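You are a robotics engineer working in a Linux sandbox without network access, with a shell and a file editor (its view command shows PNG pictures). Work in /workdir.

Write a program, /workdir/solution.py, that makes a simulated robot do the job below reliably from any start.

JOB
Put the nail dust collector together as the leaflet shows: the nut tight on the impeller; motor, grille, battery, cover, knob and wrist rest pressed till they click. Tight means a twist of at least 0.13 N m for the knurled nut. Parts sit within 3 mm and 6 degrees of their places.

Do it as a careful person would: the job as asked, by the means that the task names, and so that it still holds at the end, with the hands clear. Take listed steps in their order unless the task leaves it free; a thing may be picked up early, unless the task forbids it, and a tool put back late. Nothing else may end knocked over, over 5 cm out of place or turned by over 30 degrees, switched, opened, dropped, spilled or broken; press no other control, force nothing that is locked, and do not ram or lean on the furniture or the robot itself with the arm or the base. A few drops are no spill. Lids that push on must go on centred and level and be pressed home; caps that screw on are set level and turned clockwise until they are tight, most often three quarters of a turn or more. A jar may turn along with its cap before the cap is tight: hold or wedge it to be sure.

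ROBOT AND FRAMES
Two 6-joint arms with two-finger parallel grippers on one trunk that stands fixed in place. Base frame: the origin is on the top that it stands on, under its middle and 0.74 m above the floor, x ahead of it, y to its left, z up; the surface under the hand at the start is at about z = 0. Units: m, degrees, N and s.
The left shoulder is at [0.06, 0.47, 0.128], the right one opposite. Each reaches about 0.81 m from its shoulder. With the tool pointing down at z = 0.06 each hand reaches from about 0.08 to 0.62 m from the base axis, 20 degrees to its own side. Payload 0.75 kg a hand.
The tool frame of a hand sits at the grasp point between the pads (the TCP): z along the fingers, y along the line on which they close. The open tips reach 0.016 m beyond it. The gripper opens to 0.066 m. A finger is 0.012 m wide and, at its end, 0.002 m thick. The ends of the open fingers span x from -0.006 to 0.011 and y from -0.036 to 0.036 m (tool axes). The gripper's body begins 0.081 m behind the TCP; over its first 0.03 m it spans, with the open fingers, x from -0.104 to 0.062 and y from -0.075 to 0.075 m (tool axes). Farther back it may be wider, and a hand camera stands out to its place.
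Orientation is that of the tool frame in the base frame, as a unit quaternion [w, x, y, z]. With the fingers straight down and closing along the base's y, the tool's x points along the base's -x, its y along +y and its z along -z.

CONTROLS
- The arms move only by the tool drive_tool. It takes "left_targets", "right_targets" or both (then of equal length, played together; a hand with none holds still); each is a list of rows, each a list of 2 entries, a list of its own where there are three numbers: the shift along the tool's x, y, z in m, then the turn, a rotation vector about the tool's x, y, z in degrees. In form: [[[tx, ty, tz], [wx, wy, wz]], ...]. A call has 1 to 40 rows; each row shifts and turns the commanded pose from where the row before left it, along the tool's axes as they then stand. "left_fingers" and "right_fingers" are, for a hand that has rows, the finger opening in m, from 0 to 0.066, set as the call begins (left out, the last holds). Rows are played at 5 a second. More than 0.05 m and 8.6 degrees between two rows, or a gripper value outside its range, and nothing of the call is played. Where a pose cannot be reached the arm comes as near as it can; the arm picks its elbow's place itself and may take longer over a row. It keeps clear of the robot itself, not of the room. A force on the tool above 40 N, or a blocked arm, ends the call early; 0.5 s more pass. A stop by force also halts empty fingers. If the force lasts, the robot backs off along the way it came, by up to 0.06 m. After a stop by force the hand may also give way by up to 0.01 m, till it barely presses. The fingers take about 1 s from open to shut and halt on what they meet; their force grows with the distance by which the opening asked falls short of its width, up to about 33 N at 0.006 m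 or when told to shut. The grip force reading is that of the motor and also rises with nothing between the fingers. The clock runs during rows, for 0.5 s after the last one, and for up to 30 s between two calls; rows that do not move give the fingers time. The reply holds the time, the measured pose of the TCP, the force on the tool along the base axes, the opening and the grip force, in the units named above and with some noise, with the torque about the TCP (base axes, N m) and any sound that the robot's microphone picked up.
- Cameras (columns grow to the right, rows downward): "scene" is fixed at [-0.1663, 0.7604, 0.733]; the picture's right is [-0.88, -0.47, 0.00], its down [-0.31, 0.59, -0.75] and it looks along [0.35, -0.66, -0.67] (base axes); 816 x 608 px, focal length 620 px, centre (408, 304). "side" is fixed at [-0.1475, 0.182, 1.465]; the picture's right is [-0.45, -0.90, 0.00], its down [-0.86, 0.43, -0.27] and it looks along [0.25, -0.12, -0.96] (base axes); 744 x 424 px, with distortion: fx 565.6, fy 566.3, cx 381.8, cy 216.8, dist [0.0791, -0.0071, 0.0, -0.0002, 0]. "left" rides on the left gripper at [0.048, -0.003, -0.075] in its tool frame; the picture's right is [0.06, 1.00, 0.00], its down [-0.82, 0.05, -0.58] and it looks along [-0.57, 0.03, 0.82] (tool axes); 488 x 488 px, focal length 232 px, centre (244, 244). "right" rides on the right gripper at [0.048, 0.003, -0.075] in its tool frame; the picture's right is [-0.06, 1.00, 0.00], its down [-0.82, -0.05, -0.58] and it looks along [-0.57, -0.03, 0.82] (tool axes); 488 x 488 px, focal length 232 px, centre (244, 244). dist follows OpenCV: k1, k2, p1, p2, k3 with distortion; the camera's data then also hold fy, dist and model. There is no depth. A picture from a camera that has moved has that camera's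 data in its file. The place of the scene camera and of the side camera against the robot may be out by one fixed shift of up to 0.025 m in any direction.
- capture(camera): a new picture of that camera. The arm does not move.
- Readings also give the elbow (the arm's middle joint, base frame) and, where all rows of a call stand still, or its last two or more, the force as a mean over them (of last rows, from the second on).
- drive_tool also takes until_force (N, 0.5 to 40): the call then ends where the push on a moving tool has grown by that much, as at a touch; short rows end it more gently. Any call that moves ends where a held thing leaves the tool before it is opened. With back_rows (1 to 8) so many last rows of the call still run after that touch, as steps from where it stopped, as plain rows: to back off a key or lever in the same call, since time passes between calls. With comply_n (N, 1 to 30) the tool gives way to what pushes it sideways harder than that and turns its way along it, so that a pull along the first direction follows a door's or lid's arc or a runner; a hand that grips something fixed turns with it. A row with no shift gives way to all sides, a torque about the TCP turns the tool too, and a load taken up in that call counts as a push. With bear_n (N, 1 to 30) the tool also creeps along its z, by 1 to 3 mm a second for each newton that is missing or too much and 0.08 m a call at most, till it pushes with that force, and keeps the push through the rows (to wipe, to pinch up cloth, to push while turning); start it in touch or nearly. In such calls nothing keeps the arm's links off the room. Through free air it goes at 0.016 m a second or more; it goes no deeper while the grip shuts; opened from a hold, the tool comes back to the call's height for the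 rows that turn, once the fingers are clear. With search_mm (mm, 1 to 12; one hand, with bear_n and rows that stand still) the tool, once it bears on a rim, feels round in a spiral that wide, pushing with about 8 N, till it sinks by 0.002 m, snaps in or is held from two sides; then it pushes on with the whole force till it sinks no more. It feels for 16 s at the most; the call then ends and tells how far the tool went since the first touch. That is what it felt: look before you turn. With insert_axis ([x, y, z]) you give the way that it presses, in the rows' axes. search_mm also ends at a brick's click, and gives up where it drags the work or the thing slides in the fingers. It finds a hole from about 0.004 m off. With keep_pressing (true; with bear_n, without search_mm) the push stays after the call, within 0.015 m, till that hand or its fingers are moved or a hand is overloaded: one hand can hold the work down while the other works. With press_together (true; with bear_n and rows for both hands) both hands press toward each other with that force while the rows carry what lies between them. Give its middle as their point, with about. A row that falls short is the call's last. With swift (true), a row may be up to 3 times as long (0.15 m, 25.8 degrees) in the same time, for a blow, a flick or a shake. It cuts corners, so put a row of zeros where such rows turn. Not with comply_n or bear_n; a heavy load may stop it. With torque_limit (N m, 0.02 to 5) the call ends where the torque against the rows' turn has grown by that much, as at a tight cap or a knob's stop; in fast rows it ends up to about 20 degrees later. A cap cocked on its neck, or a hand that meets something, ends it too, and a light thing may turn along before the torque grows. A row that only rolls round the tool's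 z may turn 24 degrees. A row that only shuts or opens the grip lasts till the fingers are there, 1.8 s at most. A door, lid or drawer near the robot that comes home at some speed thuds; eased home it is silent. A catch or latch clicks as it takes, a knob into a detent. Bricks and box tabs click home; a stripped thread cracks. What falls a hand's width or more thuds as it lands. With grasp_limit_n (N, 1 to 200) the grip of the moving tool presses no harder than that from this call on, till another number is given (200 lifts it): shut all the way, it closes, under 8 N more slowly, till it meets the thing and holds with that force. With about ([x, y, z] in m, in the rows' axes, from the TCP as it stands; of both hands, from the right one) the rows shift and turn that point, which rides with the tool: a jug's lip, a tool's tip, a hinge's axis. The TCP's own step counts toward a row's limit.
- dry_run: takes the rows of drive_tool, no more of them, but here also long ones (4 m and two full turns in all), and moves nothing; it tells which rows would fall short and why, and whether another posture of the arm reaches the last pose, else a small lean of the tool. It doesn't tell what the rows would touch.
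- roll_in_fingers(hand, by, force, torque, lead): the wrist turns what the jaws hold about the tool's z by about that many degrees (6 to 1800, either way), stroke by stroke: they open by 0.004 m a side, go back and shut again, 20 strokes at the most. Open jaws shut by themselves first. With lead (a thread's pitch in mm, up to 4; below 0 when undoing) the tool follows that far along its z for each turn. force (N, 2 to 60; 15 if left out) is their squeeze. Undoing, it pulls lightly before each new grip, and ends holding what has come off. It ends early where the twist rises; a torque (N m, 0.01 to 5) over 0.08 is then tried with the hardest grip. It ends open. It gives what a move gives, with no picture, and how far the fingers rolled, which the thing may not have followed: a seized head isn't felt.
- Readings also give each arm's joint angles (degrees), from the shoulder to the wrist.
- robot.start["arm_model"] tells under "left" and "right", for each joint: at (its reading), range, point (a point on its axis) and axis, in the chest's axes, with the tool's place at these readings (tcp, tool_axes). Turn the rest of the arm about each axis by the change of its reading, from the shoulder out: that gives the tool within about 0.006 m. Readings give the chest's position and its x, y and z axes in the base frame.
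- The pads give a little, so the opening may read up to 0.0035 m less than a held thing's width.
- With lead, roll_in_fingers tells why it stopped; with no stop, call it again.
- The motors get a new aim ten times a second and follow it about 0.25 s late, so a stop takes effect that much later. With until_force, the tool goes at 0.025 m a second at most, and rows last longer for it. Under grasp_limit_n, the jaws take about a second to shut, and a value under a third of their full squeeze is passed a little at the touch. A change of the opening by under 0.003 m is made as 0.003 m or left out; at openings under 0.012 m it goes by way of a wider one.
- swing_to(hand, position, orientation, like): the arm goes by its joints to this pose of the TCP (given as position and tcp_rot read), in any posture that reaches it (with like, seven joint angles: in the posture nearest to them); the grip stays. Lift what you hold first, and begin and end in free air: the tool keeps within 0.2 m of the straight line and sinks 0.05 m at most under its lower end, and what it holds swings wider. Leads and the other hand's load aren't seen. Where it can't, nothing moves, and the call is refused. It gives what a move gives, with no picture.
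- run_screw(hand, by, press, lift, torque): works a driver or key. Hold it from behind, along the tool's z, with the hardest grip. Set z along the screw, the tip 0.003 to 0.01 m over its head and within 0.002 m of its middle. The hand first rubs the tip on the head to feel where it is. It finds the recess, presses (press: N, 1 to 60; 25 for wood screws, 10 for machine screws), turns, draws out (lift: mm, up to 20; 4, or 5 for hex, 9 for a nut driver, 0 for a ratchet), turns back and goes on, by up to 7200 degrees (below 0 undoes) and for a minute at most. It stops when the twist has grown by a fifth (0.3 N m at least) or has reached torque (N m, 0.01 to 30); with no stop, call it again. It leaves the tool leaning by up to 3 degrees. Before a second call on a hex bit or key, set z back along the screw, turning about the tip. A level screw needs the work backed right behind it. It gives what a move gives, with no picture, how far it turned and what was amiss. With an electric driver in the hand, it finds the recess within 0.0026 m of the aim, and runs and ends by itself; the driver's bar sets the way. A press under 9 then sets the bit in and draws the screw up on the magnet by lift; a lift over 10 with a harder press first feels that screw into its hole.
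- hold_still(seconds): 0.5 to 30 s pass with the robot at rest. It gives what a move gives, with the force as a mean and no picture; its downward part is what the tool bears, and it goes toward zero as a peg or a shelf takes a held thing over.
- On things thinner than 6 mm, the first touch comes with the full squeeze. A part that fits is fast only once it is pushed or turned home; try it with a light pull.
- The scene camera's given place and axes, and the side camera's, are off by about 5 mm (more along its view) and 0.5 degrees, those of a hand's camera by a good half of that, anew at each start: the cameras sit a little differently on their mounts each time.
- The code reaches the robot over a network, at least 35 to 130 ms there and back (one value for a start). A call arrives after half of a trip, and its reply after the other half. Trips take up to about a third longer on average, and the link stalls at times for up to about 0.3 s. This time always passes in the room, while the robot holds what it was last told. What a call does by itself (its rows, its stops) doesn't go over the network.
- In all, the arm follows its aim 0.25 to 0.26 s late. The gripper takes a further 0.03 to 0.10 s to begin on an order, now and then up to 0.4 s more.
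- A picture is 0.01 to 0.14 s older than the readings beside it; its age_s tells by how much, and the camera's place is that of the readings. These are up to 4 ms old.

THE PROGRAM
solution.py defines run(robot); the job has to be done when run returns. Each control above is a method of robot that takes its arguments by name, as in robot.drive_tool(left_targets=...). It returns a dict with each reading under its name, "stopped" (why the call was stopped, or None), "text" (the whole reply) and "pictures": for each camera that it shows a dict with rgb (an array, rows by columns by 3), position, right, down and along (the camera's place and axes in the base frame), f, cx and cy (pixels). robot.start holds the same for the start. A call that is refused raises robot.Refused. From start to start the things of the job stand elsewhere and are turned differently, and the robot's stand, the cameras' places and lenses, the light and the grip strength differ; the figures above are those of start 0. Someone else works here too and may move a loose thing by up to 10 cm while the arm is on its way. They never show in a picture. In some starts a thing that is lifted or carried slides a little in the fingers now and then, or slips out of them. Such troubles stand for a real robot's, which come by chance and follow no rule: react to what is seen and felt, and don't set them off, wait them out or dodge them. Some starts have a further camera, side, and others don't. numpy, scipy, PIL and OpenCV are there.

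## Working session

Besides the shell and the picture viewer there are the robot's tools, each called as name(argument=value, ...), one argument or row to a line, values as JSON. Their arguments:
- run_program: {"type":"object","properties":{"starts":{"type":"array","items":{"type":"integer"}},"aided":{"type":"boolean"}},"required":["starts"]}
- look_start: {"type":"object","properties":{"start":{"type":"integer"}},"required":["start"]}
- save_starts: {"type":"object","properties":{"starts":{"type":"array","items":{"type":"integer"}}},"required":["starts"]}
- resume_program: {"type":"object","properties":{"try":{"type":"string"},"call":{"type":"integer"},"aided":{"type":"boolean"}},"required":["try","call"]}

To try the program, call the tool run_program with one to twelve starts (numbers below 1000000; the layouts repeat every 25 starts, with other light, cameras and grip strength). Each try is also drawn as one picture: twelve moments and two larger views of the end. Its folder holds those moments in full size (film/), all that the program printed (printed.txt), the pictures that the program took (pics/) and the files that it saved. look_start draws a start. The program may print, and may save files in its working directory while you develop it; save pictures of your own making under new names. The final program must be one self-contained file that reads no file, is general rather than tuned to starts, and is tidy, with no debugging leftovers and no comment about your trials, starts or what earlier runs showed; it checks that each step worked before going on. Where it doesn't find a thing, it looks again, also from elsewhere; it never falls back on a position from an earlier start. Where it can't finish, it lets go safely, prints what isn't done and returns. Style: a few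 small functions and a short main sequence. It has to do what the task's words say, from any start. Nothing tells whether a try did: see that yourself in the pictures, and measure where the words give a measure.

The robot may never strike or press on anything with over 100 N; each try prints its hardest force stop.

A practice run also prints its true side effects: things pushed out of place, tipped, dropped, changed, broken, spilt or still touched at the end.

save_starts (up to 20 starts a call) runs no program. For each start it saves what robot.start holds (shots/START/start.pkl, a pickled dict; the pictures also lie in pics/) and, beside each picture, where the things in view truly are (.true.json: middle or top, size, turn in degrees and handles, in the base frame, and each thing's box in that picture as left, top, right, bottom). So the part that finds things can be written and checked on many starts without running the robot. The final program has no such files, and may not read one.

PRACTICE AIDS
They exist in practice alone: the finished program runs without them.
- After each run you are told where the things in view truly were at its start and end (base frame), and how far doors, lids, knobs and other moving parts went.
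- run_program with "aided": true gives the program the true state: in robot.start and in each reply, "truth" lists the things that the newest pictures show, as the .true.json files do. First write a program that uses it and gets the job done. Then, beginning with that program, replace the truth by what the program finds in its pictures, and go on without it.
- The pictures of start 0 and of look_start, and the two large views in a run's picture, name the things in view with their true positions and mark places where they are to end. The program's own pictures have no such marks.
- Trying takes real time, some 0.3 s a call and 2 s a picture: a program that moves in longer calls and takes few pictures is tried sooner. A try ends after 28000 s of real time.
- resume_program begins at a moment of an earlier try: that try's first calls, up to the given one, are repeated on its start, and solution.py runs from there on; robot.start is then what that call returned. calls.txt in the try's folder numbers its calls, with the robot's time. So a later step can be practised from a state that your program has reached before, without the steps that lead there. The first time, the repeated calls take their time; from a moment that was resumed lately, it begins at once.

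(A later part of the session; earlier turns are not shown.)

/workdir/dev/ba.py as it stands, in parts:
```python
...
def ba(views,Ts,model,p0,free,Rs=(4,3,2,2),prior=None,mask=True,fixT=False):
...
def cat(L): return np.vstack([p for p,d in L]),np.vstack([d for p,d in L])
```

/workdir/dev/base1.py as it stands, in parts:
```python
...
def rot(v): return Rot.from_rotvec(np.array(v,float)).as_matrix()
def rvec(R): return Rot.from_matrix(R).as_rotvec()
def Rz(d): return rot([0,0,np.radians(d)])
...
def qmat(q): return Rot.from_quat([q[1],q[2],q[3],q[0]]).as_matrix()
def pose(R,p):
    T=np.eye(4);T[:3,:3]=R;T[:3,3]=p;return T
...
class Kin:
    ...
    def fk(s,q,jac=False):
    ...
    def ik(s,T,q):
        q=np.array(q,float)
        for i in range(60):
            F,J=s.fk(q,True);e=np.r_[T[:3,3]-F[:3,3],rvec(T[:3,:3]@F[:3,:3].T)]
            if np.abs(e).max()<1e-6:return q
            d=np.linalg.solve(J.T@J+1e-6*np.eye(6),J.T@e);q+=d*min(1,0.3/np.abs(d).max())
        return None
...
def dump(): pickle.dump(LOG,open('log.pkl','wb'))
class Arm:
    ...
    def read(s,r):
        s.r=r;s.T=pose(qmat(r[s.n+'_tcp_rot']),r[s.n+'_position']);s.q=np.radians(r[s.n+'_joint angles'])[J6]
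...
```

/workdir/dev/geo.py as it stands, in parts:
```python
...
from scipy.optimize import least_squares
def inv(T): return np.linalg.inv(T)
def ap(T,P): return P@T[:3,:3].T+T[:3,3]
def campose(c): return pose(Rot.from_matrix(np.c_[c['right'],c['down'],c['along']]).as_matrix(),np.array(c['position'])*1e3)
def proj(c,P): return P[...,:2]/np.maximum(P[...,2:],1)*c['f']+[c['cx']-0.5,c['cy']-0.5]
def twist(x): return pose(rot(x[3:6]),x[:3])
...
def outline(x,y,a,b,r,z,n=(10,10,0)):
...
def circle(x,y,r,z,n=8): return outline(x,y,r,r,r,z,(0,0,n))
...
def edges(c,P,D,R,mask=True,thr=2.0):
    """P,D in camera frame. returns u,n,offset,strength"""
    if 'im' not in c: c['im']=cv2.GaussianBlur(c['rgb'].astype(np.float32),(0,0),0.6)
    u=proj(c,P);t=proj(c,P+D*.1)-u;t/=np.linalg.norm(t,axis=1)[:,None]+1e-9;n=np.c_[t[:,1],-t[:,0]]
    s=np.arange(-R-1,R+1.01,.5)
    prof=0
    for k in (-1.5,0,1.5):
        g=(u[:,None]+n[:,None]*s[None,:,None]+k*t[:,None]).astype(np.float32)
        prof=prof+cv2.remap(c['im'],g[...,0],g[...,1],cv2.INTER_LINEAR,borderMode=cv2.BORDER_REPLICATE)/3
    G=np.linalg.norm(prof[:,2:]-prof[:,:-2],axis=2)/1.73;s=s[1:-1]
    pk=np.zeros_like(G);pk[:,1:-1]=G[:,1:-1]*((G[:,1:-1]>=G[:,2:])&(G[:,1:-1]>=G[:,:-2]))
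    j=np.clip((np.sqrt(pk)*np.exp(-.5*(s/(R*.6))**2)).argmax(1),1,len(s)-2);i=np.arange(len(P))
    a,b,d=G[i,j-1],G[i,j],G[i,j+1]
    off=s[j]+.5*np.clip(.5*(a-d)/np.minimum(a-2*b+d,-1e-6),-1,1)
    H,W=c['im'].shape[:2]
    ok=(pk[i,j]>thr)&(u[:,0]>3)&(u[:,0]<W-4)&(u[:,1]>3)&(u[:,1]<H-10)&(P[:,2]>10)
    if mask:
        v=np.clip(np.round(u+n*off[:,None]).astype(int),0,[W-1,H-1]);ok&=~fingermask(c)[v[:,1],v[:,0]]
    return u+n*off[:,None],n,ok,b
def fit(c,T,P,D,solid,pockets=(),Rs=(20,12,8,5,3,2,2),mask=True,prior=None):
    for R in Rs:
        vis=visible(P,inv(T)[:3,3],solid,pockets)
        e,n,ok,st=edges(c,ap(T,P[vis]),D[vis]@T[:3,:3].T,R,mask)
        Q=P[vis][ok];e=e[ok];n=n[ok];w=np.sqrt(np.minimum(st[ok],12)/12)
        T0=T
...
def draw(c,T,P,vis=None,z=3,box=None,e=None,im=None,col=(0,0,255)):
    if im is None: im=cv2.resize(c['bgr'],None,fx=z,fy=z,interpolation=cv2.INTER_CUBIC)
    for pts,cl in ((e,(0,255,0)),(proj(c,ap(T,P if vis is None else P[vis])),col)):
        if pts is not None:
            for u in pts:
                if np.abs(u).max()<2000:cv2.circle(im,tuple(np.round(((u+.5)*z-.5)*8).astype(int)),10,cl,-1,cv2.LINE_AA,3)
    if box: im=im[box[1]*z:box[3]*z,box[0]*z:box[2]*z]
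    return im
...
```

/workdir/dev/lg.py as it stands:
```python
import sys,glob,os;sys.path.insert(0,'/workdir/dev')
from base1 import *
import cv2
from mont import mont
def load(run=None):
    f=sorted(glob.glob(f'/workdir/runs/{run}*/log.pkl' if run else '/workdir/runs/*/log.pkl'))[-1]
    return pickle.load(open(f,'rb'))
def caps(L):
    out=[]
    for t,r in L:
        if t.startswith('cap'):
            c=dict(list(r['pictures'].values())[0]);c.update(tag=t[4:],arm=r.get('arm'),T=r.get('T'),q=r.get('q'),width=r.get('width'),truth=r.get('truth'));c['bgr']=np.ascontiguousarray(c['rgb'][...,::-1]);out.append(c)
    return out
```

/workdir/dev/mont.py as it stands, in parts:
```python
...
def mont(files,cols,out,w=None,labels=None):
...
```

```bash
cd /workdir; cat > dev/k1.py <<'E'
from ba import *
L=[outline(0,0,95,105,7.5,70,(25,25,2)),outline(0,0,95,105,7.5,0,(15,15,1)),outline(-20.2,30,67.3,67.3,0,70,(16,16,0)),outline(-2.1,-71.2,35.7,19.7,0,70,(10,6,0)),
   circle(-20.1,30,57.9,47.5,8),circle(-20.1,30,57.9,12.7,8),outline(-20.1,30,16.7,16.7,0,12.7,(4,4,0))]
L+=[outline(-20.1,30+k*8,3,3,0,6.6,(1,1,0)) for k in (-1,1)]
P,D=cat(L);solid=[(0,0,95,105,7.5,0,70)];pk=[(-20.2,30,67.3,67.3,0,62),(-20.2,30,63.2,63.2,0,47.5),(-2.1,-71.2,35.7,19.7,0,30),(-20.1,30,57.9,57.9,57.9,12.7),(-20.1,30,16.7,16.7,0,6.5)]
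out={}
rng=np.random.default_rng(0)
for run in ('006_start2','006_start11','006_start13'):
    LL=load(run);C=caps(LL);H=np.array([t['centre'] for t in LL[0][1]['truth'] if 'housing' in t['name']][0])*1e3;H[2]=0
    for arm in ('right','left'):
        E=np.eye(4);rows=[]
        for c in C:
            if c['arm']!=arm or c['tag']!='H':continue
            T0=inv(campose(c))@pose(np.eye(3),H);best=None
            for k in range(25):
                d=twist(np.r_[rng.normal(0,2,3),rng.normal(0,.03,3)]*(k>0))
                T,i,e,n,w,r=fit(c,d@E@T0,P,D,solid,pk,Rs=(12,8,5,3,2))
                s=(np.abs(r)<.5).sum()
                if best is None or s>best[0]:best=(s,T,len(r))
                if best[0]>.8*best[2] and best[0]>120:break
            T=best[1];ok=best[0]>.7*best[2]
            if ok:E=T@inv(T0)
            Wc=pose(np.eye(3),H)@inv(T);Rc=campose(c)
            print(run,arm,best[0],best[2],np.round(np.degrees(c['q'])),np.round(Wc[:3,3]-Rc[:3,3],1),np.round(np.degrees(rvec(Wc[:3,:3]@Rc[:3,:3].T)),2))
            if ok:rows.append((c['q'],Rc,Wc,c['T']))
        out[run,arm]=(Kin(LL[0][1],arm),rows)
pickle.dump(out,open('dev/kin.pkl','wb'))
E
time python3 dev/k1.py | head -26
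cat > dev/k2.py <<'E'
from ba import *
out=pickle.load(open('dev/kin.pkl','rb'))
for key,(k,rows) in out.items():
    def tq(q):
        T,J=k.fk(q,True);tau=np.zeros(6)
        # gravity torque of point masses
        Tq=np.eye(4);A=[];Pp=[]
        for a,p,d in zip(k.ax,k.pt,q-k.q0):
            A.append(Tq[:3,:3]@a);Pp.append(Tq[:3,:3]@p+Tq[:3,3]);R=rot(a*d);Tq=Tq@pose(R,p-R@p)
        for m,c,last in ((.8,(Pp[1]+Pp[2])/2,1),(.9,(Pp[2]+Pp[4])/2,2),(.9,T[:3,3]-.11*T[:3,2],5)):
            for j in range(last+1):tau[j]+=A[j]@np.cross(c-Pp[j],[0,0,-9.8*m])
        return tau
    data=[(k.ik(T,q),Rc,Wc,T) for q,Rc,Wc,T in rows];taus=[tq(d[0]) for d in data]
    for name,sig in (('offs',np.r_[np.ones(6)*3,np.ones(6)*1e-4,np.ones(6)*1e-4]),('+sag',np.r_[np.ones(6)*3,np.ones(6)*1,np.ones(6)*1e-4]),('+play',np.r_[np.ones(6)*3,np.ones(6)*1,np.ones(6)*1])):
        def err(x):
            o=[]
            for (q,Rc,Wc,T),tau in zip(data,taus):
                F0=k.fk(q);F=k.fk(q+np.radians(x[:6]+x[6:12]*tau+x[12:18]*np.tanh(tau/.03)));F0[:3,3]*=1e3;F[:3,3]*=1e3
                W=F@inv(F0)@Rc@twist(np.r_[x[18:21],np.radians(x[21:24])])
                Wh=pose(Rz(0),[x[24],x[25],x[26]])@Wc
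                o.append(np.r_[Wh[:3,3]-W[:3,3],np.degrees(rvec(Wh[:3,:3]@W[:3,:3].T))])
            return np.array(o)
        r=least_squares(lambda x:np.r_[(err(x)/[.7,.7,.7,.2,.2,.2]).ravel(),x/np.r_[sig,3,3,3,.3,.3,.3,.3,.3,1]],np.zeros(27))
        print(key,len(rows),name,'rms',np.round(err(r.x).std(0),2),np.round(r.x[:6],2),np.round(r.x[6:12],2) if name!='offs' else '',np.round(r.x[12:18],2) if name=='+play' else '',np.round(r.x[18:],1) if name=='+play' else '')
E
python3 dev/k2.py
```

```text
006_start2 right 178 247 [ 25. -16. 113.  15.  78. -74.] [-2.2  5.7 -2.2] [-1.07  1.82 -2.81]
006_start2 right 174 252 [  25.   16.   85.   15.   84. -110.] [-3.8 -0.5  2.2] [-1.82  1.19 -2.65]
006_start2 right 174 213 [ 46.  26.  66.  -0.  88. -74.] [-2.9  1.  -4. ] [-0.98  0.61 -3.29]
006_start2 right 202 241 [ 57.  18.  82.  -0.  81. -55.] [-2.   1.2 -3.7] [-1.13  0.56 -3.25]
006_start2 right 186 252 [ 69.   9.  94.  -0.  77. -10.] [ 2.2  3.5 -3.3] [-1.04  0.33 -3.3 ]
006_start2 right 207 263 [ 77.   2. 101.  -0.  77.  32.] [ 6.8  3.4 -3.3] [-0.95  0.22 -3.35]
006_start2 right 132 199 [ 75. -24. 131.  -6.  60.  24.] [3.9 0.8 2.1] [-0.78  1.31 -3.21]
006_start2 right 157 232 [ 40. -16. 125.  15.  64. -68.] [-2.5  3.7 -1.5] [-1.32  1.69 -2.77]
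006_start2 right 129 171 [ 54.  -1.  87.  -0.  94. -10.] [ 3.6  4.4 -4.5] [-0.95  0.61 -3.44]
006_start2 right 129 151 [65. 21. 78. -0. 81. 65.] [ 9.4  0.  -4.3] [-0.81  0.07 -3.29]
006_start2 right 190 241 [ 66.  21.  78.  -0.  81. -44.] [-1.8  1.2 -3.8] [-0.94  0.32 -3.28]
006_start2 right 180 244 [ 54.  12.  92.  -0.  76. -52.] [-1.8  1.9 -4.1] [-1.02  0.58 -3.21]
006_start2 left 190 258 [ 25. -16. 113.  15.  78. -74.] [-2.6 -6.5  0.2] [ 2.43 -2.16  0.66]
006_start2 left 190 230 [ 24.  12.  90.  16.  77. -92.] [-2.5 -5.7  1.3] [ 2.69 -2.29  0.22]
006_start2 left 197 246 [  46.   26.   66.    0.   88. -113.] [-4.8 -7.4  0.6] [ 1.25 -3.09  0.74]
006_start2 left 188 225 [ 57.  18.  82.  -0.  81. -55.] [ -4.  -10.1  -0.9] [ 0.47 -2.94  0.33]
006_start2 left 177 220 [69.  9. 94. -0. 78. 30.] [  2.8 -10.3  -1.8] [-0.68 -1.82 -0.03]
006_start2 left 215 274 [ 77.   1. 102.  -0.  77.  32.] [ -1.8 -11.4  -1.5] [-0.8  -2.59  0.01]
006_start2 left 187 259 [ 70. -26. 131.   0.  59.  -3.] [ -0.8 -10.9   1.6] [-0.55 -2.29 -0.25]
006_start2 left 145 186 [ 44. -19. 129.   9.  58. -32.] [ 0.2 -8.5  0.3] [ 1.03 -2.4  -0.32]
006_start2 left 201 264 [ 54.  -1.  87.   0.  94. -69.] [-3.5 -9.   3.6] [ 1.1  -3.16  1.04]
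006_start2 left 203 233 [ 66.  21.  78.  -0.  81. -54.] [ -5.4 -10.3  -0.6] [-0.07 -3.    0.34]
006_start2 left 80 145 [66. 21. 78. -0. 81. 55.] [ 0.9  8.5 -2.7] [-0.87 -2.19 -0.26]
006_start2 left 178 230 [ 54.  12.  92.  -0.  76. -52.] [ -2.3 -10.1  -1.5] [ 0.52 -2.77 -0.04]
006_start11 right 185 264 [ 25. -14. 111.  15.  80. -83.] [10.2 -4.2  2.7] [0.43 3.3  2.5 ]
006_start11 right 135 225 [  25.   17.   83.   13.   86. -116.] [15.1 -4.9  5.2] [0.59 3.26 2.56]
('006_start2', 'right') 9 offs rms [0.45 0.83 0.43 0.12 0.07 0.06] [-0.41  0.17  0.04 -0.25  0.8   2.88]   
('006_start2', 'right') 9 +sag rms [0.4  0.8  0.44 0.1  0.05 0.07] [-0.42  0.51  0.52 -0.25  0.79  2.87] [-0.   -0.05 -0.13 -0.01 -0.15  0.  ]  
('006_start2', 'right') 9 +play rms [0.39 0.77 0.44 0.11 0.05 0.07] [-0.42  0.47  0.2  -0.26  0.78  2.87] [ 0.   -0.05 -0.05  0.01  0.04  0.  ] [-0.    0.05  0.02 -0.01 -0.12  0.  ] [ 0.2  3.2  6.3  0.   0.2  0.1 -0.2 -0.  -0.5]
('006_start2', 'left') 11 offs rms [1.49 0.8  1.17 0.16 0.27 0.14] [ 1.16  0.41 -0.04 -2.67 -1.96  1.85]   
('006_start2', 'left') 11 +sag rms [1.45 0.82 1.17 0.17 0.23 0.13] [ 1.16  0.11 -1.21 -2.62 -1.81  1.85] [ 0.    0.04  0.28  0.7  -0.04  0.  ]  
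('006_start2', 'left') 11 +play rms [1.43 0.85 1.18 0.16 0.23 0.13] [ 1.16  0.06 -0.78 -2.61 -1.75  1.85] [ 0.    0.04  0.18  0.25 -0.55  0.  ] [ 0.    0.01 -0.09  0.13  0.15  0.01] [-2.9  3.9  2.   0.5 -0.2 -0.1  0.3  0.7 -0.2]
('006_start11', 'right') 8 offs rms [1.43 1.74 0.99 0.24 0.19 0.13] [-1.73  0.54 -0.81  2.3   3.24 -3.37]   
('006_start11', 'right') 8 +sag rms [1.26 1.79 0.94 0.23 0.15 0.13] [-1.73  1.07  0.25  2.3   3.17 -3.38] [ 0.   -0.08 -0.26  0.23 -0.05 -0.  ]  
('006_start11', 'right') 8 +play rms [1.22 1.8  0.93 0.23 0.17 0.14] [-1.73  0.98 -0.1   2.29  3.14 -3.39] [ 0.   -0.08 -0.17  0.11  0.33 -0.  ] [ 0.    0.11 -0.01  0.03 -0.11 -0.01] [-4.8 -1.8 -5.1  0.2  0.2  0.2 -0.6  0.2 -1.2]
('006_start11', 'left') 12 offs rms [1.09 1.06 1.78 0.18 0.12 0.14] [ 0.44  0.12 -0.85 -1.75  1.16 -0.32]   
('006_start11', 'left') 12 +sag rms [1.02 1.05 1.71 0.17 0.14 0.14] [ 0.44  0.4  -2.96 -1.69  1.13 -0.33] [-0.   -0.04  0.55  1.05 -0.47  0.  ]  
('006_start11', 'left') 12 +play rms [1.02 1.05 1.7  0.17 0.15 0.14] [ 0.44  0.36 -2.86 -1.69  1.12 -0.33] [ 0.   -0.04  0.61  0.88 -0.29  0.  ] [ 0.    0.04 -0.32  0.04 -0.04  0.  ] [-0.6 -2.1  2.9  0.2 -0.1 -0.1 -0.2  0.1  1.1]
('006_start13', 'right') 11 offs rms [3.07 2.28 2.46 0.25 0.19 0.28] [-0.21  0.75 -0.78 -1.37  2.65 -0.72]   
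('006_start13', 'right') 11 +sag rms [2.8  2.35 2.25 0.19 0.14 0.27] [-0.18  1.77 -3.58 -1.29  2.58 -0.71] [-0.   -0.14  0.74  1.84 -0.89  0.  ]  
('006_start13', 'right') 11 +play rms [2.67 2.39 2.24 0.2  0.19 0.27] [-0.18  1.62 -3.57 -1.32  2.64 -0.72] [ 0.   -0.15  0.85  0.27  0.11  0.  ] [-0.    0.18 -0.4   0.42 -0.25  0.02] [-3.7 -1.3  0.5 -0.1 -0.   0.  -0.6  0.5 -0.5]
('006_start13', 'left') 12 offs rms [1.49 0.98 1.96 0.17 0.16 0.09] [-1.06 -0.31 -0.    2.6   0.04 -3.33]   
('006_start13', 'left') 12 +sag rms [1.4  0.95 1.94 0.14 0.21 0.08] [-1.07 -0.39 -0.6   2.69  0.14 -3.34] [-0.    0.01  0.15  1.45 -0.4  -0.  ]  
('006_start13', 'left') 12 +play rms [1.4  0.94 1.94 0.14 0.21 0.08] [-1.07 -0.35 -0.62  2.69  0.13 -3.34] [-0.    0.01  0.17  1.51 -0.31 -0.  ] [-0.   -0.04 -0.07 -0.01 -0.02 -0.  ] [-0.6  1.8  3.1 -0.1 -0.4 -0.2  0.  -0.7  1. ]
real	2m25.702s
user	2m25.422s
sys	0m0.353s
```

```bash
cd /workdir; cat > dev/k3.py <<'E'
from ba import *
exec(open('dev/k1.py').read().split('out={}')[0].split('\n',1)[1])
out=pickle.load(open('dev/kin.pkl','rb'))
ims=[]
for (run,arm),(k,rows) in out.items():
    LL=load(run);C=caps(LL);H=np.array([t['centre'] for t in LL[0][1]['truth'] if 'housing' in t['name']][0])*1e3;H[2]=0
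    obs=[]
    for q,Rc,Wc,Tt in rows:
        c=[c for c in C if c['arm']==arm and np.allclose(c['q'],q) and c['tag']=='H'][0]
        T,i,e,n,w,r=fit(c,inv(Wc)@pose(np.eye(3),H),P,D,solid,pk,Rs=(3,2))
        obs.append((c,T,i,e,n,w))
    Tm=Tt.copy();Tm[:3,3]*=1e3
    def res(x):
        o=[]
        for j,(c,T,i,e,n,w) in enumerate(obs):
            Q=ap(T@twist(x[4+6*j:][:6]),P[i]);v=Q[:,:2]/Q[:,2:];v=v*(1+x[3]*(v**2).sum(1,keepdims=True))
            o.append(w*((v*(c['f']+x[0])+[243.5+x[1],243.5+x[2]]-e)*n).sum(1))
        return np.concatenate(o)
    r=least_squares(res,np.zeros(4+6*len(obs)),loss='cauchy',f_scale=.3,x_scale=np.r_[1,1,1,.01,np.tile([1,1,1,.01,.01,.01],len(obs))],max_nfev=20)
    print(run,arm,c['f'],c['cx'],r.x[:4],np.median(np.abs(res(0*r.x))),np.median(np.abs(r.fun)),(inv(Tm)@Rc)[:3,3])
    c,T,i,e,n,w=obs[3];ims.append(draw(c,T,P[i],z=2,box=(60,0,420,300)))
mont(ims,3,'dev/m.png',640)
E
time python3 dev/k3.py
```

```text
006_start2 right 232.3 244.0 [-4.6109  0.2361 -3.2325  0.0027] 0.23531363423395027 0.21225983954205888 [ 47.0564   2.5939 -75.7872]
006_start2 left 232.3 244.0 [-3.0282 -0.3067 -3.2074  0.0089] 0.2388821533114705 0.20964141700331004 [ 48.0931  -3.925  -75.8083]
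006_start11 right 232.3 244.0 [-4.9936 -0.2963 -3.334   0.0029] 0.23904713503444372 0.23070978964871136 [ 48.3455   2.8184 -76.0919]
006_start11 left 232.3 244.0 [-1.4043 -0.498  -2.1073  0.0035] 0.1629326925132933 0.15644144695294154 [ 48.6926  -1.7782 -75.7668]
006_start13 right 232.3 244.0 [-7.1687  0.9768 -3.8493  0.0034] 0.24412792536394387 0.21474006710812432 [ 47.65     3.2722 -76.1651]
006_start13 left 232.3 244.0 [-2.2861 -0.5738 -3.5826  0.0057] 0.2422585709664441 0.22653796634305023 [ 46.7632  -2.429  -75.8227]
real	0m9.527s
user	0m13.564s
sys	0m0.411s
```

View /workdir/dev/m.png

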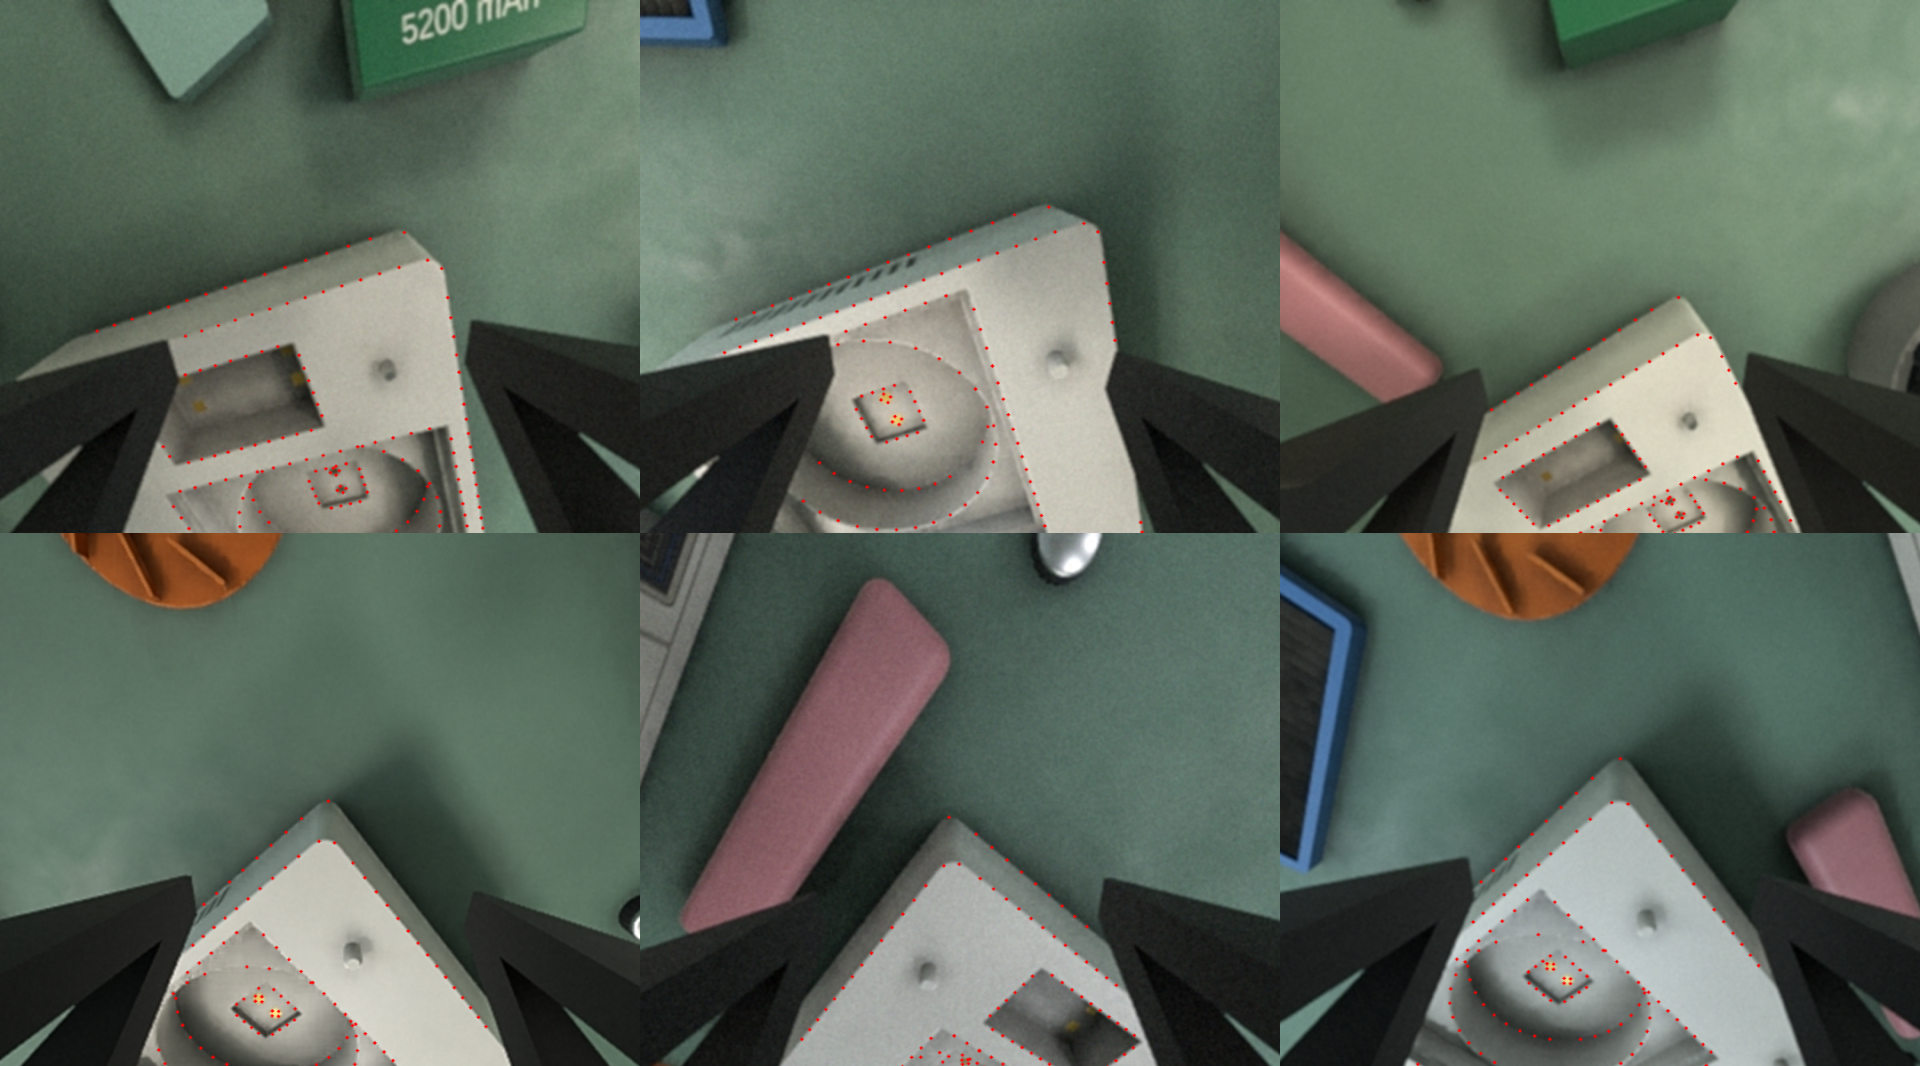

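```bash
cd /workdir; cat > dev/k4.py <<'E'
from ba import *
out=pickle.load(open('dev/kin.pkl','rb'))
p0=dict(ox=95,oy=105,z0=0,bo=0,gx=-20.2,gy=30,g=67.3,bx=-2.1,by=-71.2,ba=35.7,bb=19.7,wr=57.9,wz=47.5,fz=12.7,s=16.7,cz=6.6)
def model(p):
    g=type('o',(),p)
    L=[outline(0,0,g.ox,g.oy,7.5,70,(25,25,2)),outline(0,0,95+g.bo,105+g.bo,7.5,g.z0,(15,15,1)),outline(g.gx,g.gy,g.g,g.g,0,70,(16,16,0)),outline(g.bx,g.by,g.ba,g.bb,0,70,(10,6,0)),
       circle(-20.1,30,g.wr,g.wz,8),circle(-20.1,30,g.wr,g.fz,8),outline(-20.1,30,g.s,g.s,0,g.fz,(4,4,0))]
    L+=[outline(-20.1,30+k*8,3,3,0,g.cz,(1,1,0)) for k in (-1,1)]
    return *cat(L),[(0,0,95+min(0,g.bo),105+min(0,g.bo),7.5,0,70)],[(-20.2,30,67.3,67.3,0,62),(-20.2,30,63.2,63.2,0,47.5),(-2.1,-71.2,35.7,19.7,0,30),(-20.1,30,57.9,57.9,57.9,12.7),(-20.1,30,16.7,16.7,0,6.5)]
ims=[]
for (run,arm),(k,rows) in out.items():
    LL=load(run);C=caps(LL);H=np.array([t['centre'] for t in LL[0][1]['truth'] if 'housing' in t['name']][0])*1e3;H[2]=0
    V=[[c for c in C if c['arm']==arm and np.allclose(c['q'],q) and c['tag']=='H'][0] for q,*_ in rows]
    p,Ts=ba(V,[inv(r[2])@pose(np.eye(3),H) for r in rows],model,p0,[k for k in p0 if k not in('ox','bo')],Rs=(3,2))
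    s=LL[0][1];c=s['pictures'][arm];M=inv(pose(qmat(s[arm+'_tcp_rot']),np.array(s[arm+'_position'])*1e3))@campose(c);print(run,arm,M[:3,3],M[:3,2])
LL=load('006_start11');C=[c for c in caps(LL) if c['tag']=='F']
print([c['width'] for c in C])
mont([cv2.convertScaleAbs(c['bgr'],alpha=2.2) for c in C[:4]],4,'dev/m.png')
E
time python3 dev/k4.py
```

```text
oy=105.09(0.05) z0=3.50(0.16) gx=-20.18(0.03) gy=29.49(0.04) g=66.79(0.03) bx=-2.08(0.05) by=-71.18(0.05) ba=35.47(0.03) bb=19.47(0.02) wr=57.68(0.05) wz=46.65(0.07) fz=11.57(0.10) s=16.60(0.05) cz=6.17(0.12) med res 0.1112757447680301
006_start2 right [ 47.0848   3.3531 -76.0007] [-0.5737 -0.0364  0.8183]
oy=104.82(0.05) z0=4.05(0.13) gx=-20.08(0.04) gy=30.24(0.04) g=66.81(0.02) bx=-2.17(0.06) by=-70.83(0.06) ba=35.26(0.05) bb=18.88(0.05) wr=57.57(0.04) wz=46.74(0.08) fz=11.89(0.09) s=16.59(0.04) cz=6.20(0.13) med res 0.1342678741229277
006_start2 left [ 48.1452  -2.2678 -75.591 ] [-0.5739  0.0317  0.8183]
oy=104.92(0.07) z0=3.77(0.17) gx=-20.10(0.05) gy=29.38(0.05) g=66.61(0.04) bx=-2.03(0.06) by=-71.08(0.07) ba=35.46(0.04) bb=19.44(0.03) wr=57.64(0.07) wz=46.49(0.09) fz=11.28(0.13) s=16.69(0.07) cz=5.86(0.13) med res 0.12106941509222974
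006_start11 right [ 47.1754   2.226  -76.2889] [-0.5733 -0.0327  0.8187]
oy=104.88(0.05) z0=3.97(0.12) gx=-20.18(0.03) gy=30.16(0.04) g=67.05(0.02) bx=-2.08(0.05) by=-71.01(0.05) ba=35.47(0.04) bb=19.22(0.05) wr=57.74(0.03) wz=47.00(0.06) fz=11.72(0.08) s=16.76(0.03) cz=6.15(0.16) med res 0.10683377823834478
006_start11 left [ 46.6395  -3.2584 -75.6319] [-0.5742  0.0354  0.8179]
oy=105.08(0.06) z0=3.66(0.14) gx=-20.09(0.04) gy=29.55(0.05) g=66.74(0.04) bx=-1.92(0.06) by=-71.17(0.06) ba=35.44(0.04) bb=19.43(0.03) wr=57.40(0.07) wz=46.81(0.07) fz=11.63(0.10) s=16.50(0.07) cz=6.02(0.12) med res 0.13370593986471357
006_start13 right [ 48.0904   2.4593 -76.1604] [-0.574  -0.0344  0.8181]
oy=104.79(0.05) z0=4.02(0.12) gx=-19.99(0.03) gy=30.22(0.04) g=66.82(0.02) bx=-1.92(0.05) by=-70.90(0.06) ba=35.22(0.04) bb=18.84(0.05) wr=57.60(0.04) wz=46.79(0.07) fz=11.94(0.09) s=16.60(0.03) cz=6.04(0.16) med res 0.13059038112713006
006_start13 left [ 47.5393  -3.6661 -75.7079] [-0.5747  0.0359  0.8175]
[0.0399, 0.0199, 0.0, 0.0655, 0.0399, 0.0199, 0.0, 0.0655]
real	0m20.140s
user	0m31.822s
sys	0m0.392s
```

View /workdir/dev/m.png

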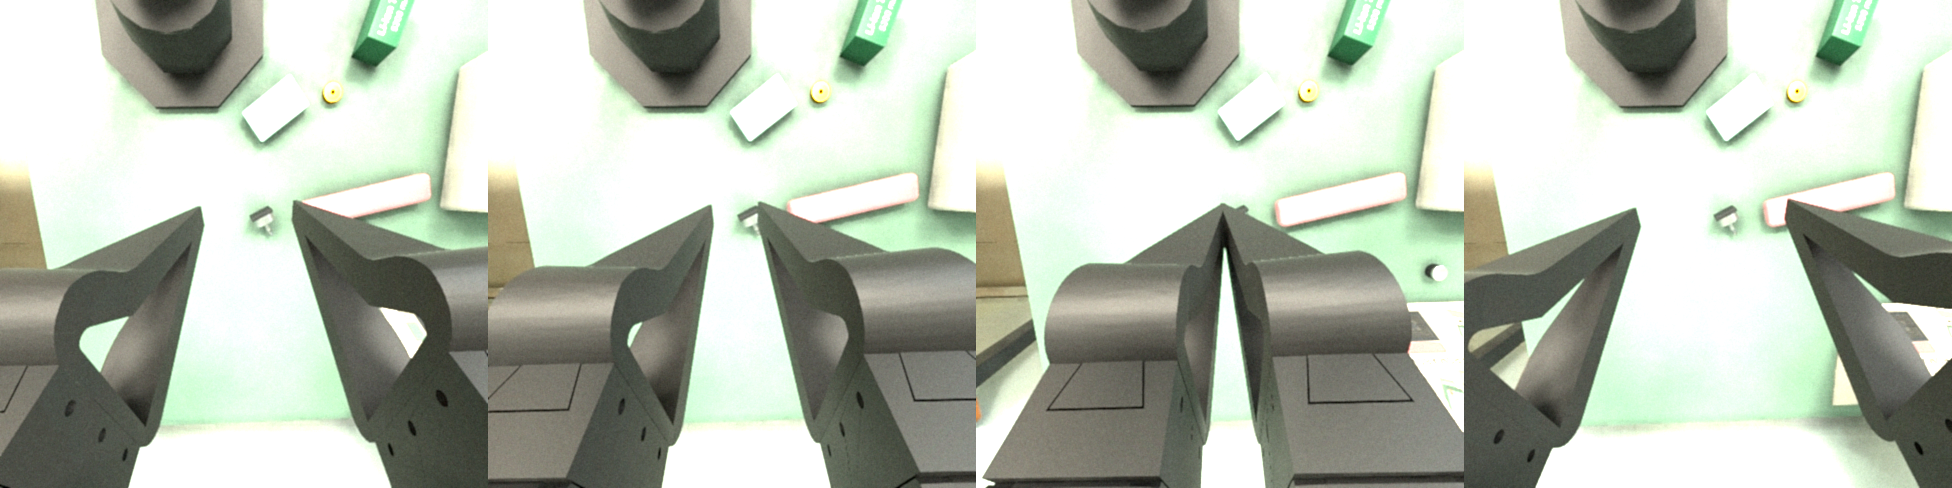

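```bash
cd /workdir; python3 - <<'E'
import re
s=open('dev/geo.py').read()
old=s[s.index("    G=np.linalg.norm(prof"):s.index("    H,W=c['im']")]
new='''    G=np.linalg.norm(prof[:,2:]-prof[:,:-2],axis=2)/1.73;s=s[1:-1]
    pk=np.zeros_like(G);pk[:,1:-1]=G[:,1:-1]*((G[:,1:-1]>=G[:,2:])&(G[:,1:-1]>=G[:,:-2]))
    j=np.clip((np.sqrt(pk)*np.exp(-.5*(s/(R*.6))**2)).argmax(1),1,len(s)-2);i=np.arange(len(P))
    a,b,d=G[i,j-1],G[i,j],G[i,j+1]
    off=s[j]+.5*np.clip(.5*(a-d)/np.minimum(a-2*b+d,-1e-6),-1,1)
    if GAM[0]:
        if c.get('gam')!=GAM[0]: c['lin']=cv2.GaussianBlur((c['rgb']/np.float32(255))**GAM[0],(0,0),0.7);c['gam']=GAM[0]
        for it in range(2):
            ss=np.arange(-2,2.1,1.);pr=0
            for k in (-1.5,0,1.5):
                g=(u[:,None]+n[:,None]*(off[:,None]+ss)[...,None]+k*t[:,None]).astype(np.float32)
                pr=pr+cv2.remap(c['lin'],g[...,0],g[...,1],cv2.INTER_CUBIC,borderMode=cv2.BORDER_REPLICATE)
            dd=pr[:,2:]-pr[:,:-2];dd=(dd*dd[:,1:2]).sum(2)
            off=off+np.clip(.5*(dd[:,0]-dd[:,2])/np.minimum(dd[:,0]-2*dd[:,1]+dd[:,2],-1e-9),-.7,.7)
'''
s=s.replace(old,new).replace("def inv(T)","GAM=[2.2]\ndef inv(T)")
open('dev/geo.py','w').write(s)
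s=open('dev/k4.py').read()
s=s.replace("z0=0,","z0=4,").split("    s=LL[0][1]")[0].replace("ims=[]","GAM[0]=float(sys.argv[1])")
s+='''
C=caps(load('005'));TT,_=pickle.load(open('dev/Ts3.pkl','rb'))
ba(C[:10],[TT[k] for k in range(10)],model,p0,[k for k in p0 if k not in('ox','bo')],Rs=(3,2))
'''
open('dev/k5.py','w').write(s)
E
python3 dev/k5.py 2.2 | sed 's/([0-9.]*)//g'
cat > dev/f1.py <<'E'
from ba import *
LL=load('006_start11');C=[c for c in caps(LL) if c['tag']=='F']
def mount(s,arm):
    m=s['arm_model'][arm];T=pose(Rot.from_matrix(np.array(m['tool_axes']).T).as_matrix(),np.array(s[arm+'_position'])*1e3)
    return inv(T)@campose(s['pictures'][arm])
M=mount(LL[0][1],'right')
# planes through the silhouette edges of the +y finger, intersected across openings
def line(c,sel):
    g=(cv2.GaussianBlur(c['bgr'],(0,0),1)[...,1]<62).astype(np.uint8)
    cs=np.vstack([k[:,0] for k in cv2.findContours(g,cv2.RETR_LIST,cv2.CHAIN_APPROX_NONE)[0]]).astype(float)
    a,b=np.array(sel,float);t=(b-a)/np.linalg.norm(b-a);n=np.array([t[1],-t[0]])
    k=cs[(np.abs((cs-a)@n)<7)&((cs-a)@t>0)&((cs-b)@t<0)]
    v=cv2.fitLine(k.astype(np.float32),cv2.DIST_HUBER,0,.01,.01).ravel();p=v[2:];d=v[:2]
    ends=[p+d*((e-p)@d) for e in (a,b)]
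    rays=[M[:3,:3]@np.r_[(e-243.5)/c['f'],1] for e in ends];N=np.cross(*rays);N/=np.linalg.norm(N)
    return rays,N,M[:3,3]-[0,c['width']*500,0]
for name,s0,s1 in (('upper',[(331,201),(470,240)],[(280,206),(350,240)]),('inner',[(327,225),(410,420)],[(273,230),(312,380)])):
    r0,N0,o0=line(C[3],s0);r1,N1,o1=line(C[1],s1)
    print(name,[o0+r*((o1-o0)@N1)/(r@N1) for r in r0])
E
python3 dev/f1.py
```

```text
oy=105.06 z0=3.83 gx=-20.27 gy=29.78 g=67.09 bx=-2.10 by=-71.19 ba=35.73 bb=19.66 wr=57.86 wz=46.59 fz=11.97 s=16.71 cz=6.17 med res 0.09731407440299807
oy=104.94 z0=4.00 gx=-20.10 gy=30.16 g=67.14 bx=-2.15 by=-71.09 ba=35.68 bb=19.37 wr=57.79 wz=46.32 fz=11.90 s=16.79 cz=6.14 med res 0.11688864685556158
oy=104.98 z0=3.87 gx=-20.25 gy=29.65 g=66.97 bx=-2.13 by=-71.14 ba=35.77 bb=19.67 wr=57.68 wz=46.56 fz=11.68 s=16.80 cz=5.95 med res 0.0910499121099952
oy=104.87 z0=3.97 gx=-20.22 gy=30.10 g=67.20 bx=-2.11 by=-71.09 ba=35.70 bb=19.42 wr=57.77 wz=46.68 fz=11.87 s=16.82 cz=6.14 med res 0.10124196098033145
oy=105.06 z0=3.75 gx=-20.31 gy=29.77 g=67.05 bx=-2.10 by=-71.19 ba=35.77 bb=19.66 wr=57.45 wz=46.67 fz=11.89 s=16.68 cz=6.08 med res 0.10764333179403308
oy=104.84 z0=4.03 gx=-20.13 gy=30.10 g=67.14 bx=-2.06 by=-71.08 ba=35.68 bb=19.37 wr=57.73 wz=46.53 fz=12.07 s=16.77 cz=6.15 med res 0.11620159548547615
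oy=104.94 z0=4.00 gx=-20.41 gy=30.00 g=67.27 bx=-2.23 by=-71.22 ba=35.79 bb=19.66 wr=57.81 wz=47.46 fz=13.08 s=16.64 cz=6.45 med res 0.10481723736334261
upper [array([ 4.8135,  2.7245, 10.9003]), array([ 12.0426,  23.737 , -28.5222])]
inner [array([-8.0958,  2.3871, 13.0189]), array([-32.0266,   8.6697, -52.4609])]
```

```bash
cd /workdir; cat > dev/f2.py <<'E'
from ba import *
def mount(s,arm):
    m=s['arm_model'][arm];T=pose(Rot.from_matrix(np.array(m['tool_axes']).T).as_matrix(),np.array(s[arm+'_position'])*1e3)
    return inv(T)@campose(s['pictures'][arm])
cams=[]
for run in ('006_start2','006_start11','006_start13'):
    LL=load(run)
    for arm in ('left','right'): cams.append([mount(LL[0][1],arm),[c for c in caps(LL) if c['tag']=='F' and c['arm']==arm and c['width']>.01],arm])
for k in range(25):
    if k in (2,11,13):continue
    s=pickle.load(open(f'shots/{k}/start.pkl','rb'))
    for arm in ('left','right'):
        c=dict(s['pictures'][arm]);c['width']=s[arm+'_width'];c['bgr']=c['rgb'][...,::-1].copy();cams.append([mount(s,arm),[c],arm])
p=np.array([[4.3,.3,16],[12,23.7,-28.5],[-7,.5,16],[-32,8.7,-52.5]])
def model(p,w):
    P=[];D=[]
    for a,b,t in ((0,1,np.linspace(.06,.75,10)),(0,2,np.linspace(.3,.7,3)),(2,3,np.linspace(.06,.8,10))):
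        for s in (1,-1):
            P.append((p[a]+np.outer(t,p[b]-p[a])+[0,w*500,0])*[1,s,1]);D.append(np.tile((p[b]-p[a])*[1,s,1]/np.linalg.norm(p[b]-p[a]),(len(t),1)))
    return np.vstack(P),np.vstack(D)
X=np.zeros((len(cams),6))
from scipy.sparse import lil_matrix
for R in (14,10,6,3,2):
    obs=[]
    for j,(M,cs,arm) in enumerate(cams):
        T=inv(M@twist(X[j]))
        for c in cs:
            P,D=model(p,c['width']);e,n,ok,st=edges(c,ap(T,P),D@T[:3,:3].T,R,False,4);obs.append((j,c,ok,e[ok],n[ok]))
    def res(x):
        q=x[:12].reshape(4,3);Y=x[12:].reshape(-1,6);Ts=[inv(c[0]@twist(y)) for c,y in zip(cams,Y)]
        return np.concatenate([((proj(c,ap(Ts[j],model(q,c['width'])[0][ok]))-e)*n).sum(1) for j,c,ok,e,n in obs]+[(Y/[2,2,2,.005,.005,.005]).ravel()*.2,[q[1,2]+28.5,q[3,2]+52.5]])
    x0=np.r_[p.ravel(),X.ravel()];S=lil_matrix((len(res(x0)),len(x0)));S[:,:12]=1;i=0
    for j,c,ok,e,n in obs:S[i:i+len(e),12+6*j:18+6*j]=1;i+=len(e)
    for k in range(X.size):S[i+k,12+k]=1
    r=least_squares(res,x0,jac_sparsity=S,loss='soft_l1',f_scale=max(R/6,.4),x_scale=np.r_[np.ones(12),np.tile([1,1,1,.005,.005,.005],len(cams))],max_nfev=25,tr_options=dict(atol=1e-10,btol=1e-10))
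    p=r.x[:12].reshape(4,3);X=r.x[12:].reshape(-1,6)
print(p,np.median(np.abs(r.fun)),X.mean(0),X.std(0)*[1,1,1,57,57,57])
for a in('left','right'):
    G=np.array([c[0][:3,3] for c in cams if c[2]==a]);F=np.array([(c[0]@twist(x))[:3,3] for c,x in zip(cams,X) if c[2]==a]);print(a,G.mean(0),G.std(0),F.mean(0),F.std(0),np.corrcoef(G[:,0],F[:,0])[0,1])
print(X[:6]*[1,1,1,57,57,57])
ims=[]
for j,k in ((0,2),(1,1),(3,0),(9,0)):
    c=cams[j][1][k];ims.append(draw(c,inv(cams[j][0]@twist(X[j])),model(p,c['width'])[0],z=2,box=(40,170,450,440)))
mont(ims,2,'dev/m.png',700)
E
time python3 dev/f2.py
```

```text
[[  7.7012   0.1475  15.7972]
 [ 16.0633  21.1159 -28.5379]
 [ -2.4808  -0.0229  15.3146]
 [-25.6671   5.9956 -52.5233]] 0.08614772626210344 [ 0.4973 -0.6567  0.4022 -0.012  -0.0015  0.0041] [5.0625 3.5075 3.1822 2.0965 2.9144 1.2142]
left [ 47.5902  -2.855  -75.7282] [0.7336 0.7678 0.1957] [ 47.4467  -3.7957 -75.3003] [2.2715 4.0627 2.8826] 0.12708458742026407
right [ 47.5441   2.8353 -76.0831] [0.5769 0.4192 0.2653] [ 48.1246   4.8149 -75.0994] [3.4791 5.7084 4.491 ] 0.2009670535034084
[[-1.8871  2.0646  2.9787  0.0938  0.2109 -0.0589]
 [ 2.0221  1.0197  7.4816 -0.2624 -0.3258 -0.3695]
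 [-1.0363 -0.4587  1.3449  0.2449  0.0839  0.0585]
 [-0.5982 -1.7141 -3.0698  0.2441 -0.3284  0.0979]
 [-0.7301 -0.1908  4.068  -1.3663 -0.3408  0.9976]
 [ 2.2255 -0.4406  4.0092  0.1878 -0.1257 -0.1981]]
real	0m33.075s
user	0m32.145s
sys	0m1.031s
```

View /workdir/dev/m.png

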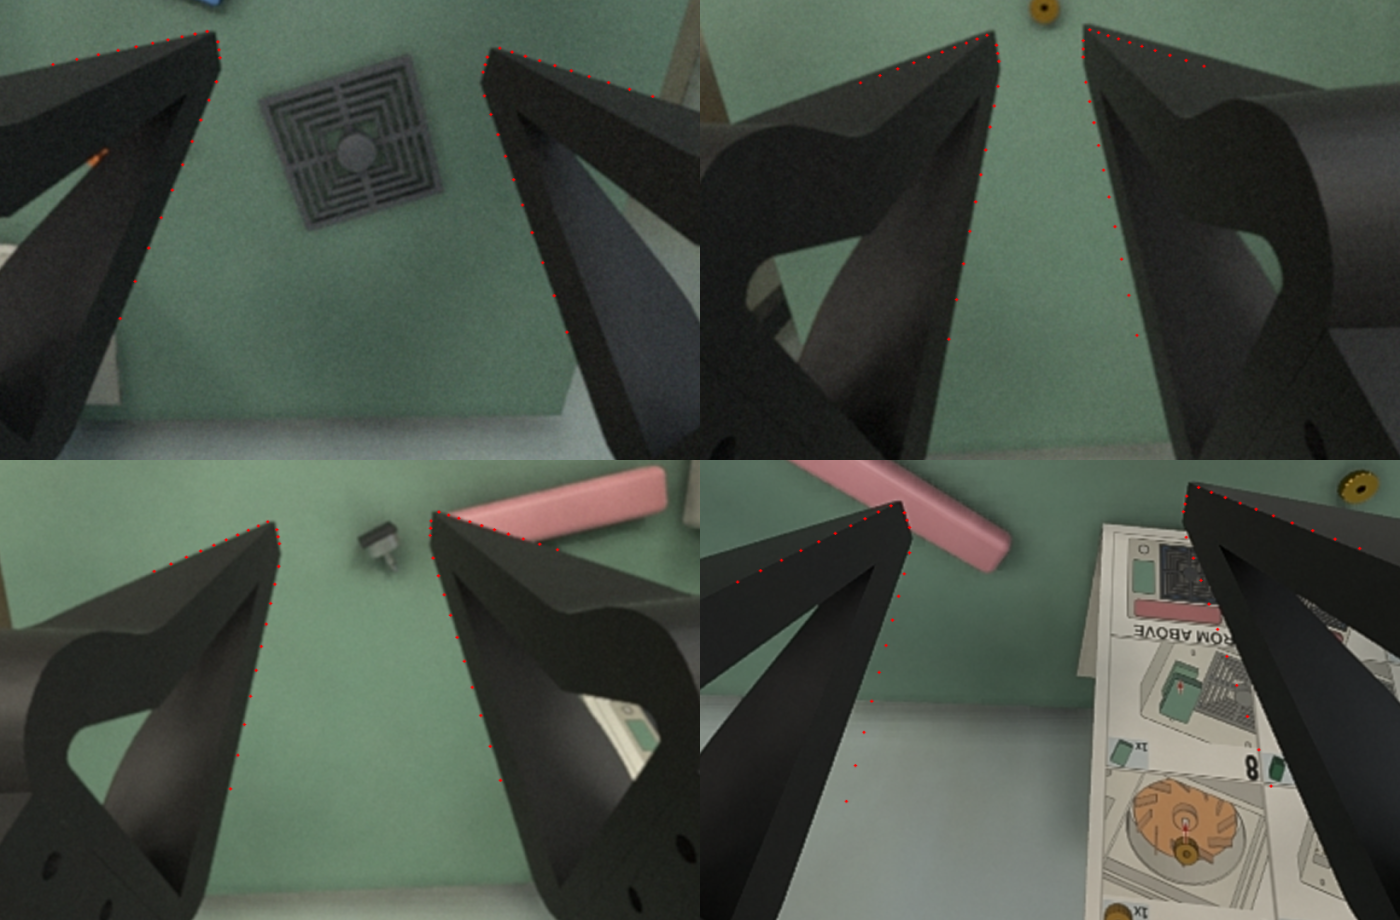

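```bash
cd /workdir; python3 - <<'E'
s=open('dev/geo.py').read()
s=s.replace("    j=np.clip((np.sqrt(pk)","    pk[pk<thr]=0\n    j=np.clip((np.sqrt(pk)")
open('dev/geo.py','w').write(s)
s=open('dev/f2.py').read()
s=s.replace("p=np.array([[4.3,.3,16],[12,23.7,-28.5],[-7,.5,16],[-32,8.7,-52.5]])","p=np.array([[7,.15,15.8],[15,21,-28.5],[-3.2,0,15.5],[-26.5,6.5,-52.5]])")
s=s.replace("        for s in (1,-1):","        if b==1 and w<.06:continue\n        for s in (1,-1):").replace("R,False,4)","R,False,9)").replace("(14,10,6,3,2)","(22,16,10,6,3,2)").replace("[q[1,2]+28.5,q[3,2]+52.5]]","[q[1,2]+28.5,q[3,2]+52.5,(q[0,2]-q[2,2])*3]]")
s=s.replace("    r=least_squares(res,x0,jac_sparsity=S,loss='soft_l1',f_scale=max(R/6,.4),","    nres=S.shape[0]-X.size-3\n    def rho(z):\n        o=np.array([np.log1p(z),1/(1+z),-1/(1+z)**2]);o[:,nres:]=[z[nres:],1+0*z[nres:],0*z[nres:]];return o\n    r=least_squares(res,x0,jac_sparsity=S,loss=rho,f_scale=max(R/3,.4),")
s=s.replace("(Y/[2,2,2,.005,.005,.005]).ravel()*.2","(Y/[2,2,2,.005,.005,.005]).ravel()*max(.2,R/8)")
open('dev/f2.py','w').write(s)
E
time python3 dev/f2.py
```

```text
[[  8.7493   0.0696  15.5624]
 [ 16.9077  21.9386 -28.5184]
 [ -1.599   -0.0415  15.481 ]
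 [-26.2832   6.8683 -52.5241]] 0.06276946307393028 [ 0.4633  0.0446  0.031  -0.0001 -0.0006  0.0004] [1.971  1.843  3.06   0.1511 0.2292 0.1691]
left [ 47.5902  -2.855  -75.7282] [0.7336 0.7678 0.1957] [ 47.5804  -2.2558 -75.6992] [1.6907 2.0478 2.3087] -0.28859188221634013
right [ 47.5441   2.8353 -76.0831] [0.5769 0.4192 0.2653] [ 47.4608   3.1594 -76.1133] [2.8596 2.0004 2.6902] -0.23654409181754987
[[-1.7484  0.9854  2.529  -0.0354  0.1602 -0.0354]
 [ 1.5266  1.644   7.2551 -0.0264 -0.1495  0.2241]
 [-0.9006 -1.597   0.9523  0.0988  0.0284  0.0804]
 [-0.6365 -2.8735 -3.4766  0.0892 -0.3299  0.0805]
 [-0.413   2.0172  4.1385 -0.1601 -0.3587  0.0613]
 [ 2.1936 -1.5622  3.5446  0.0221 -0.1319 -0.2123]]
real	0m38.775s
user	0m38.205s
sys	0m0.768s
```

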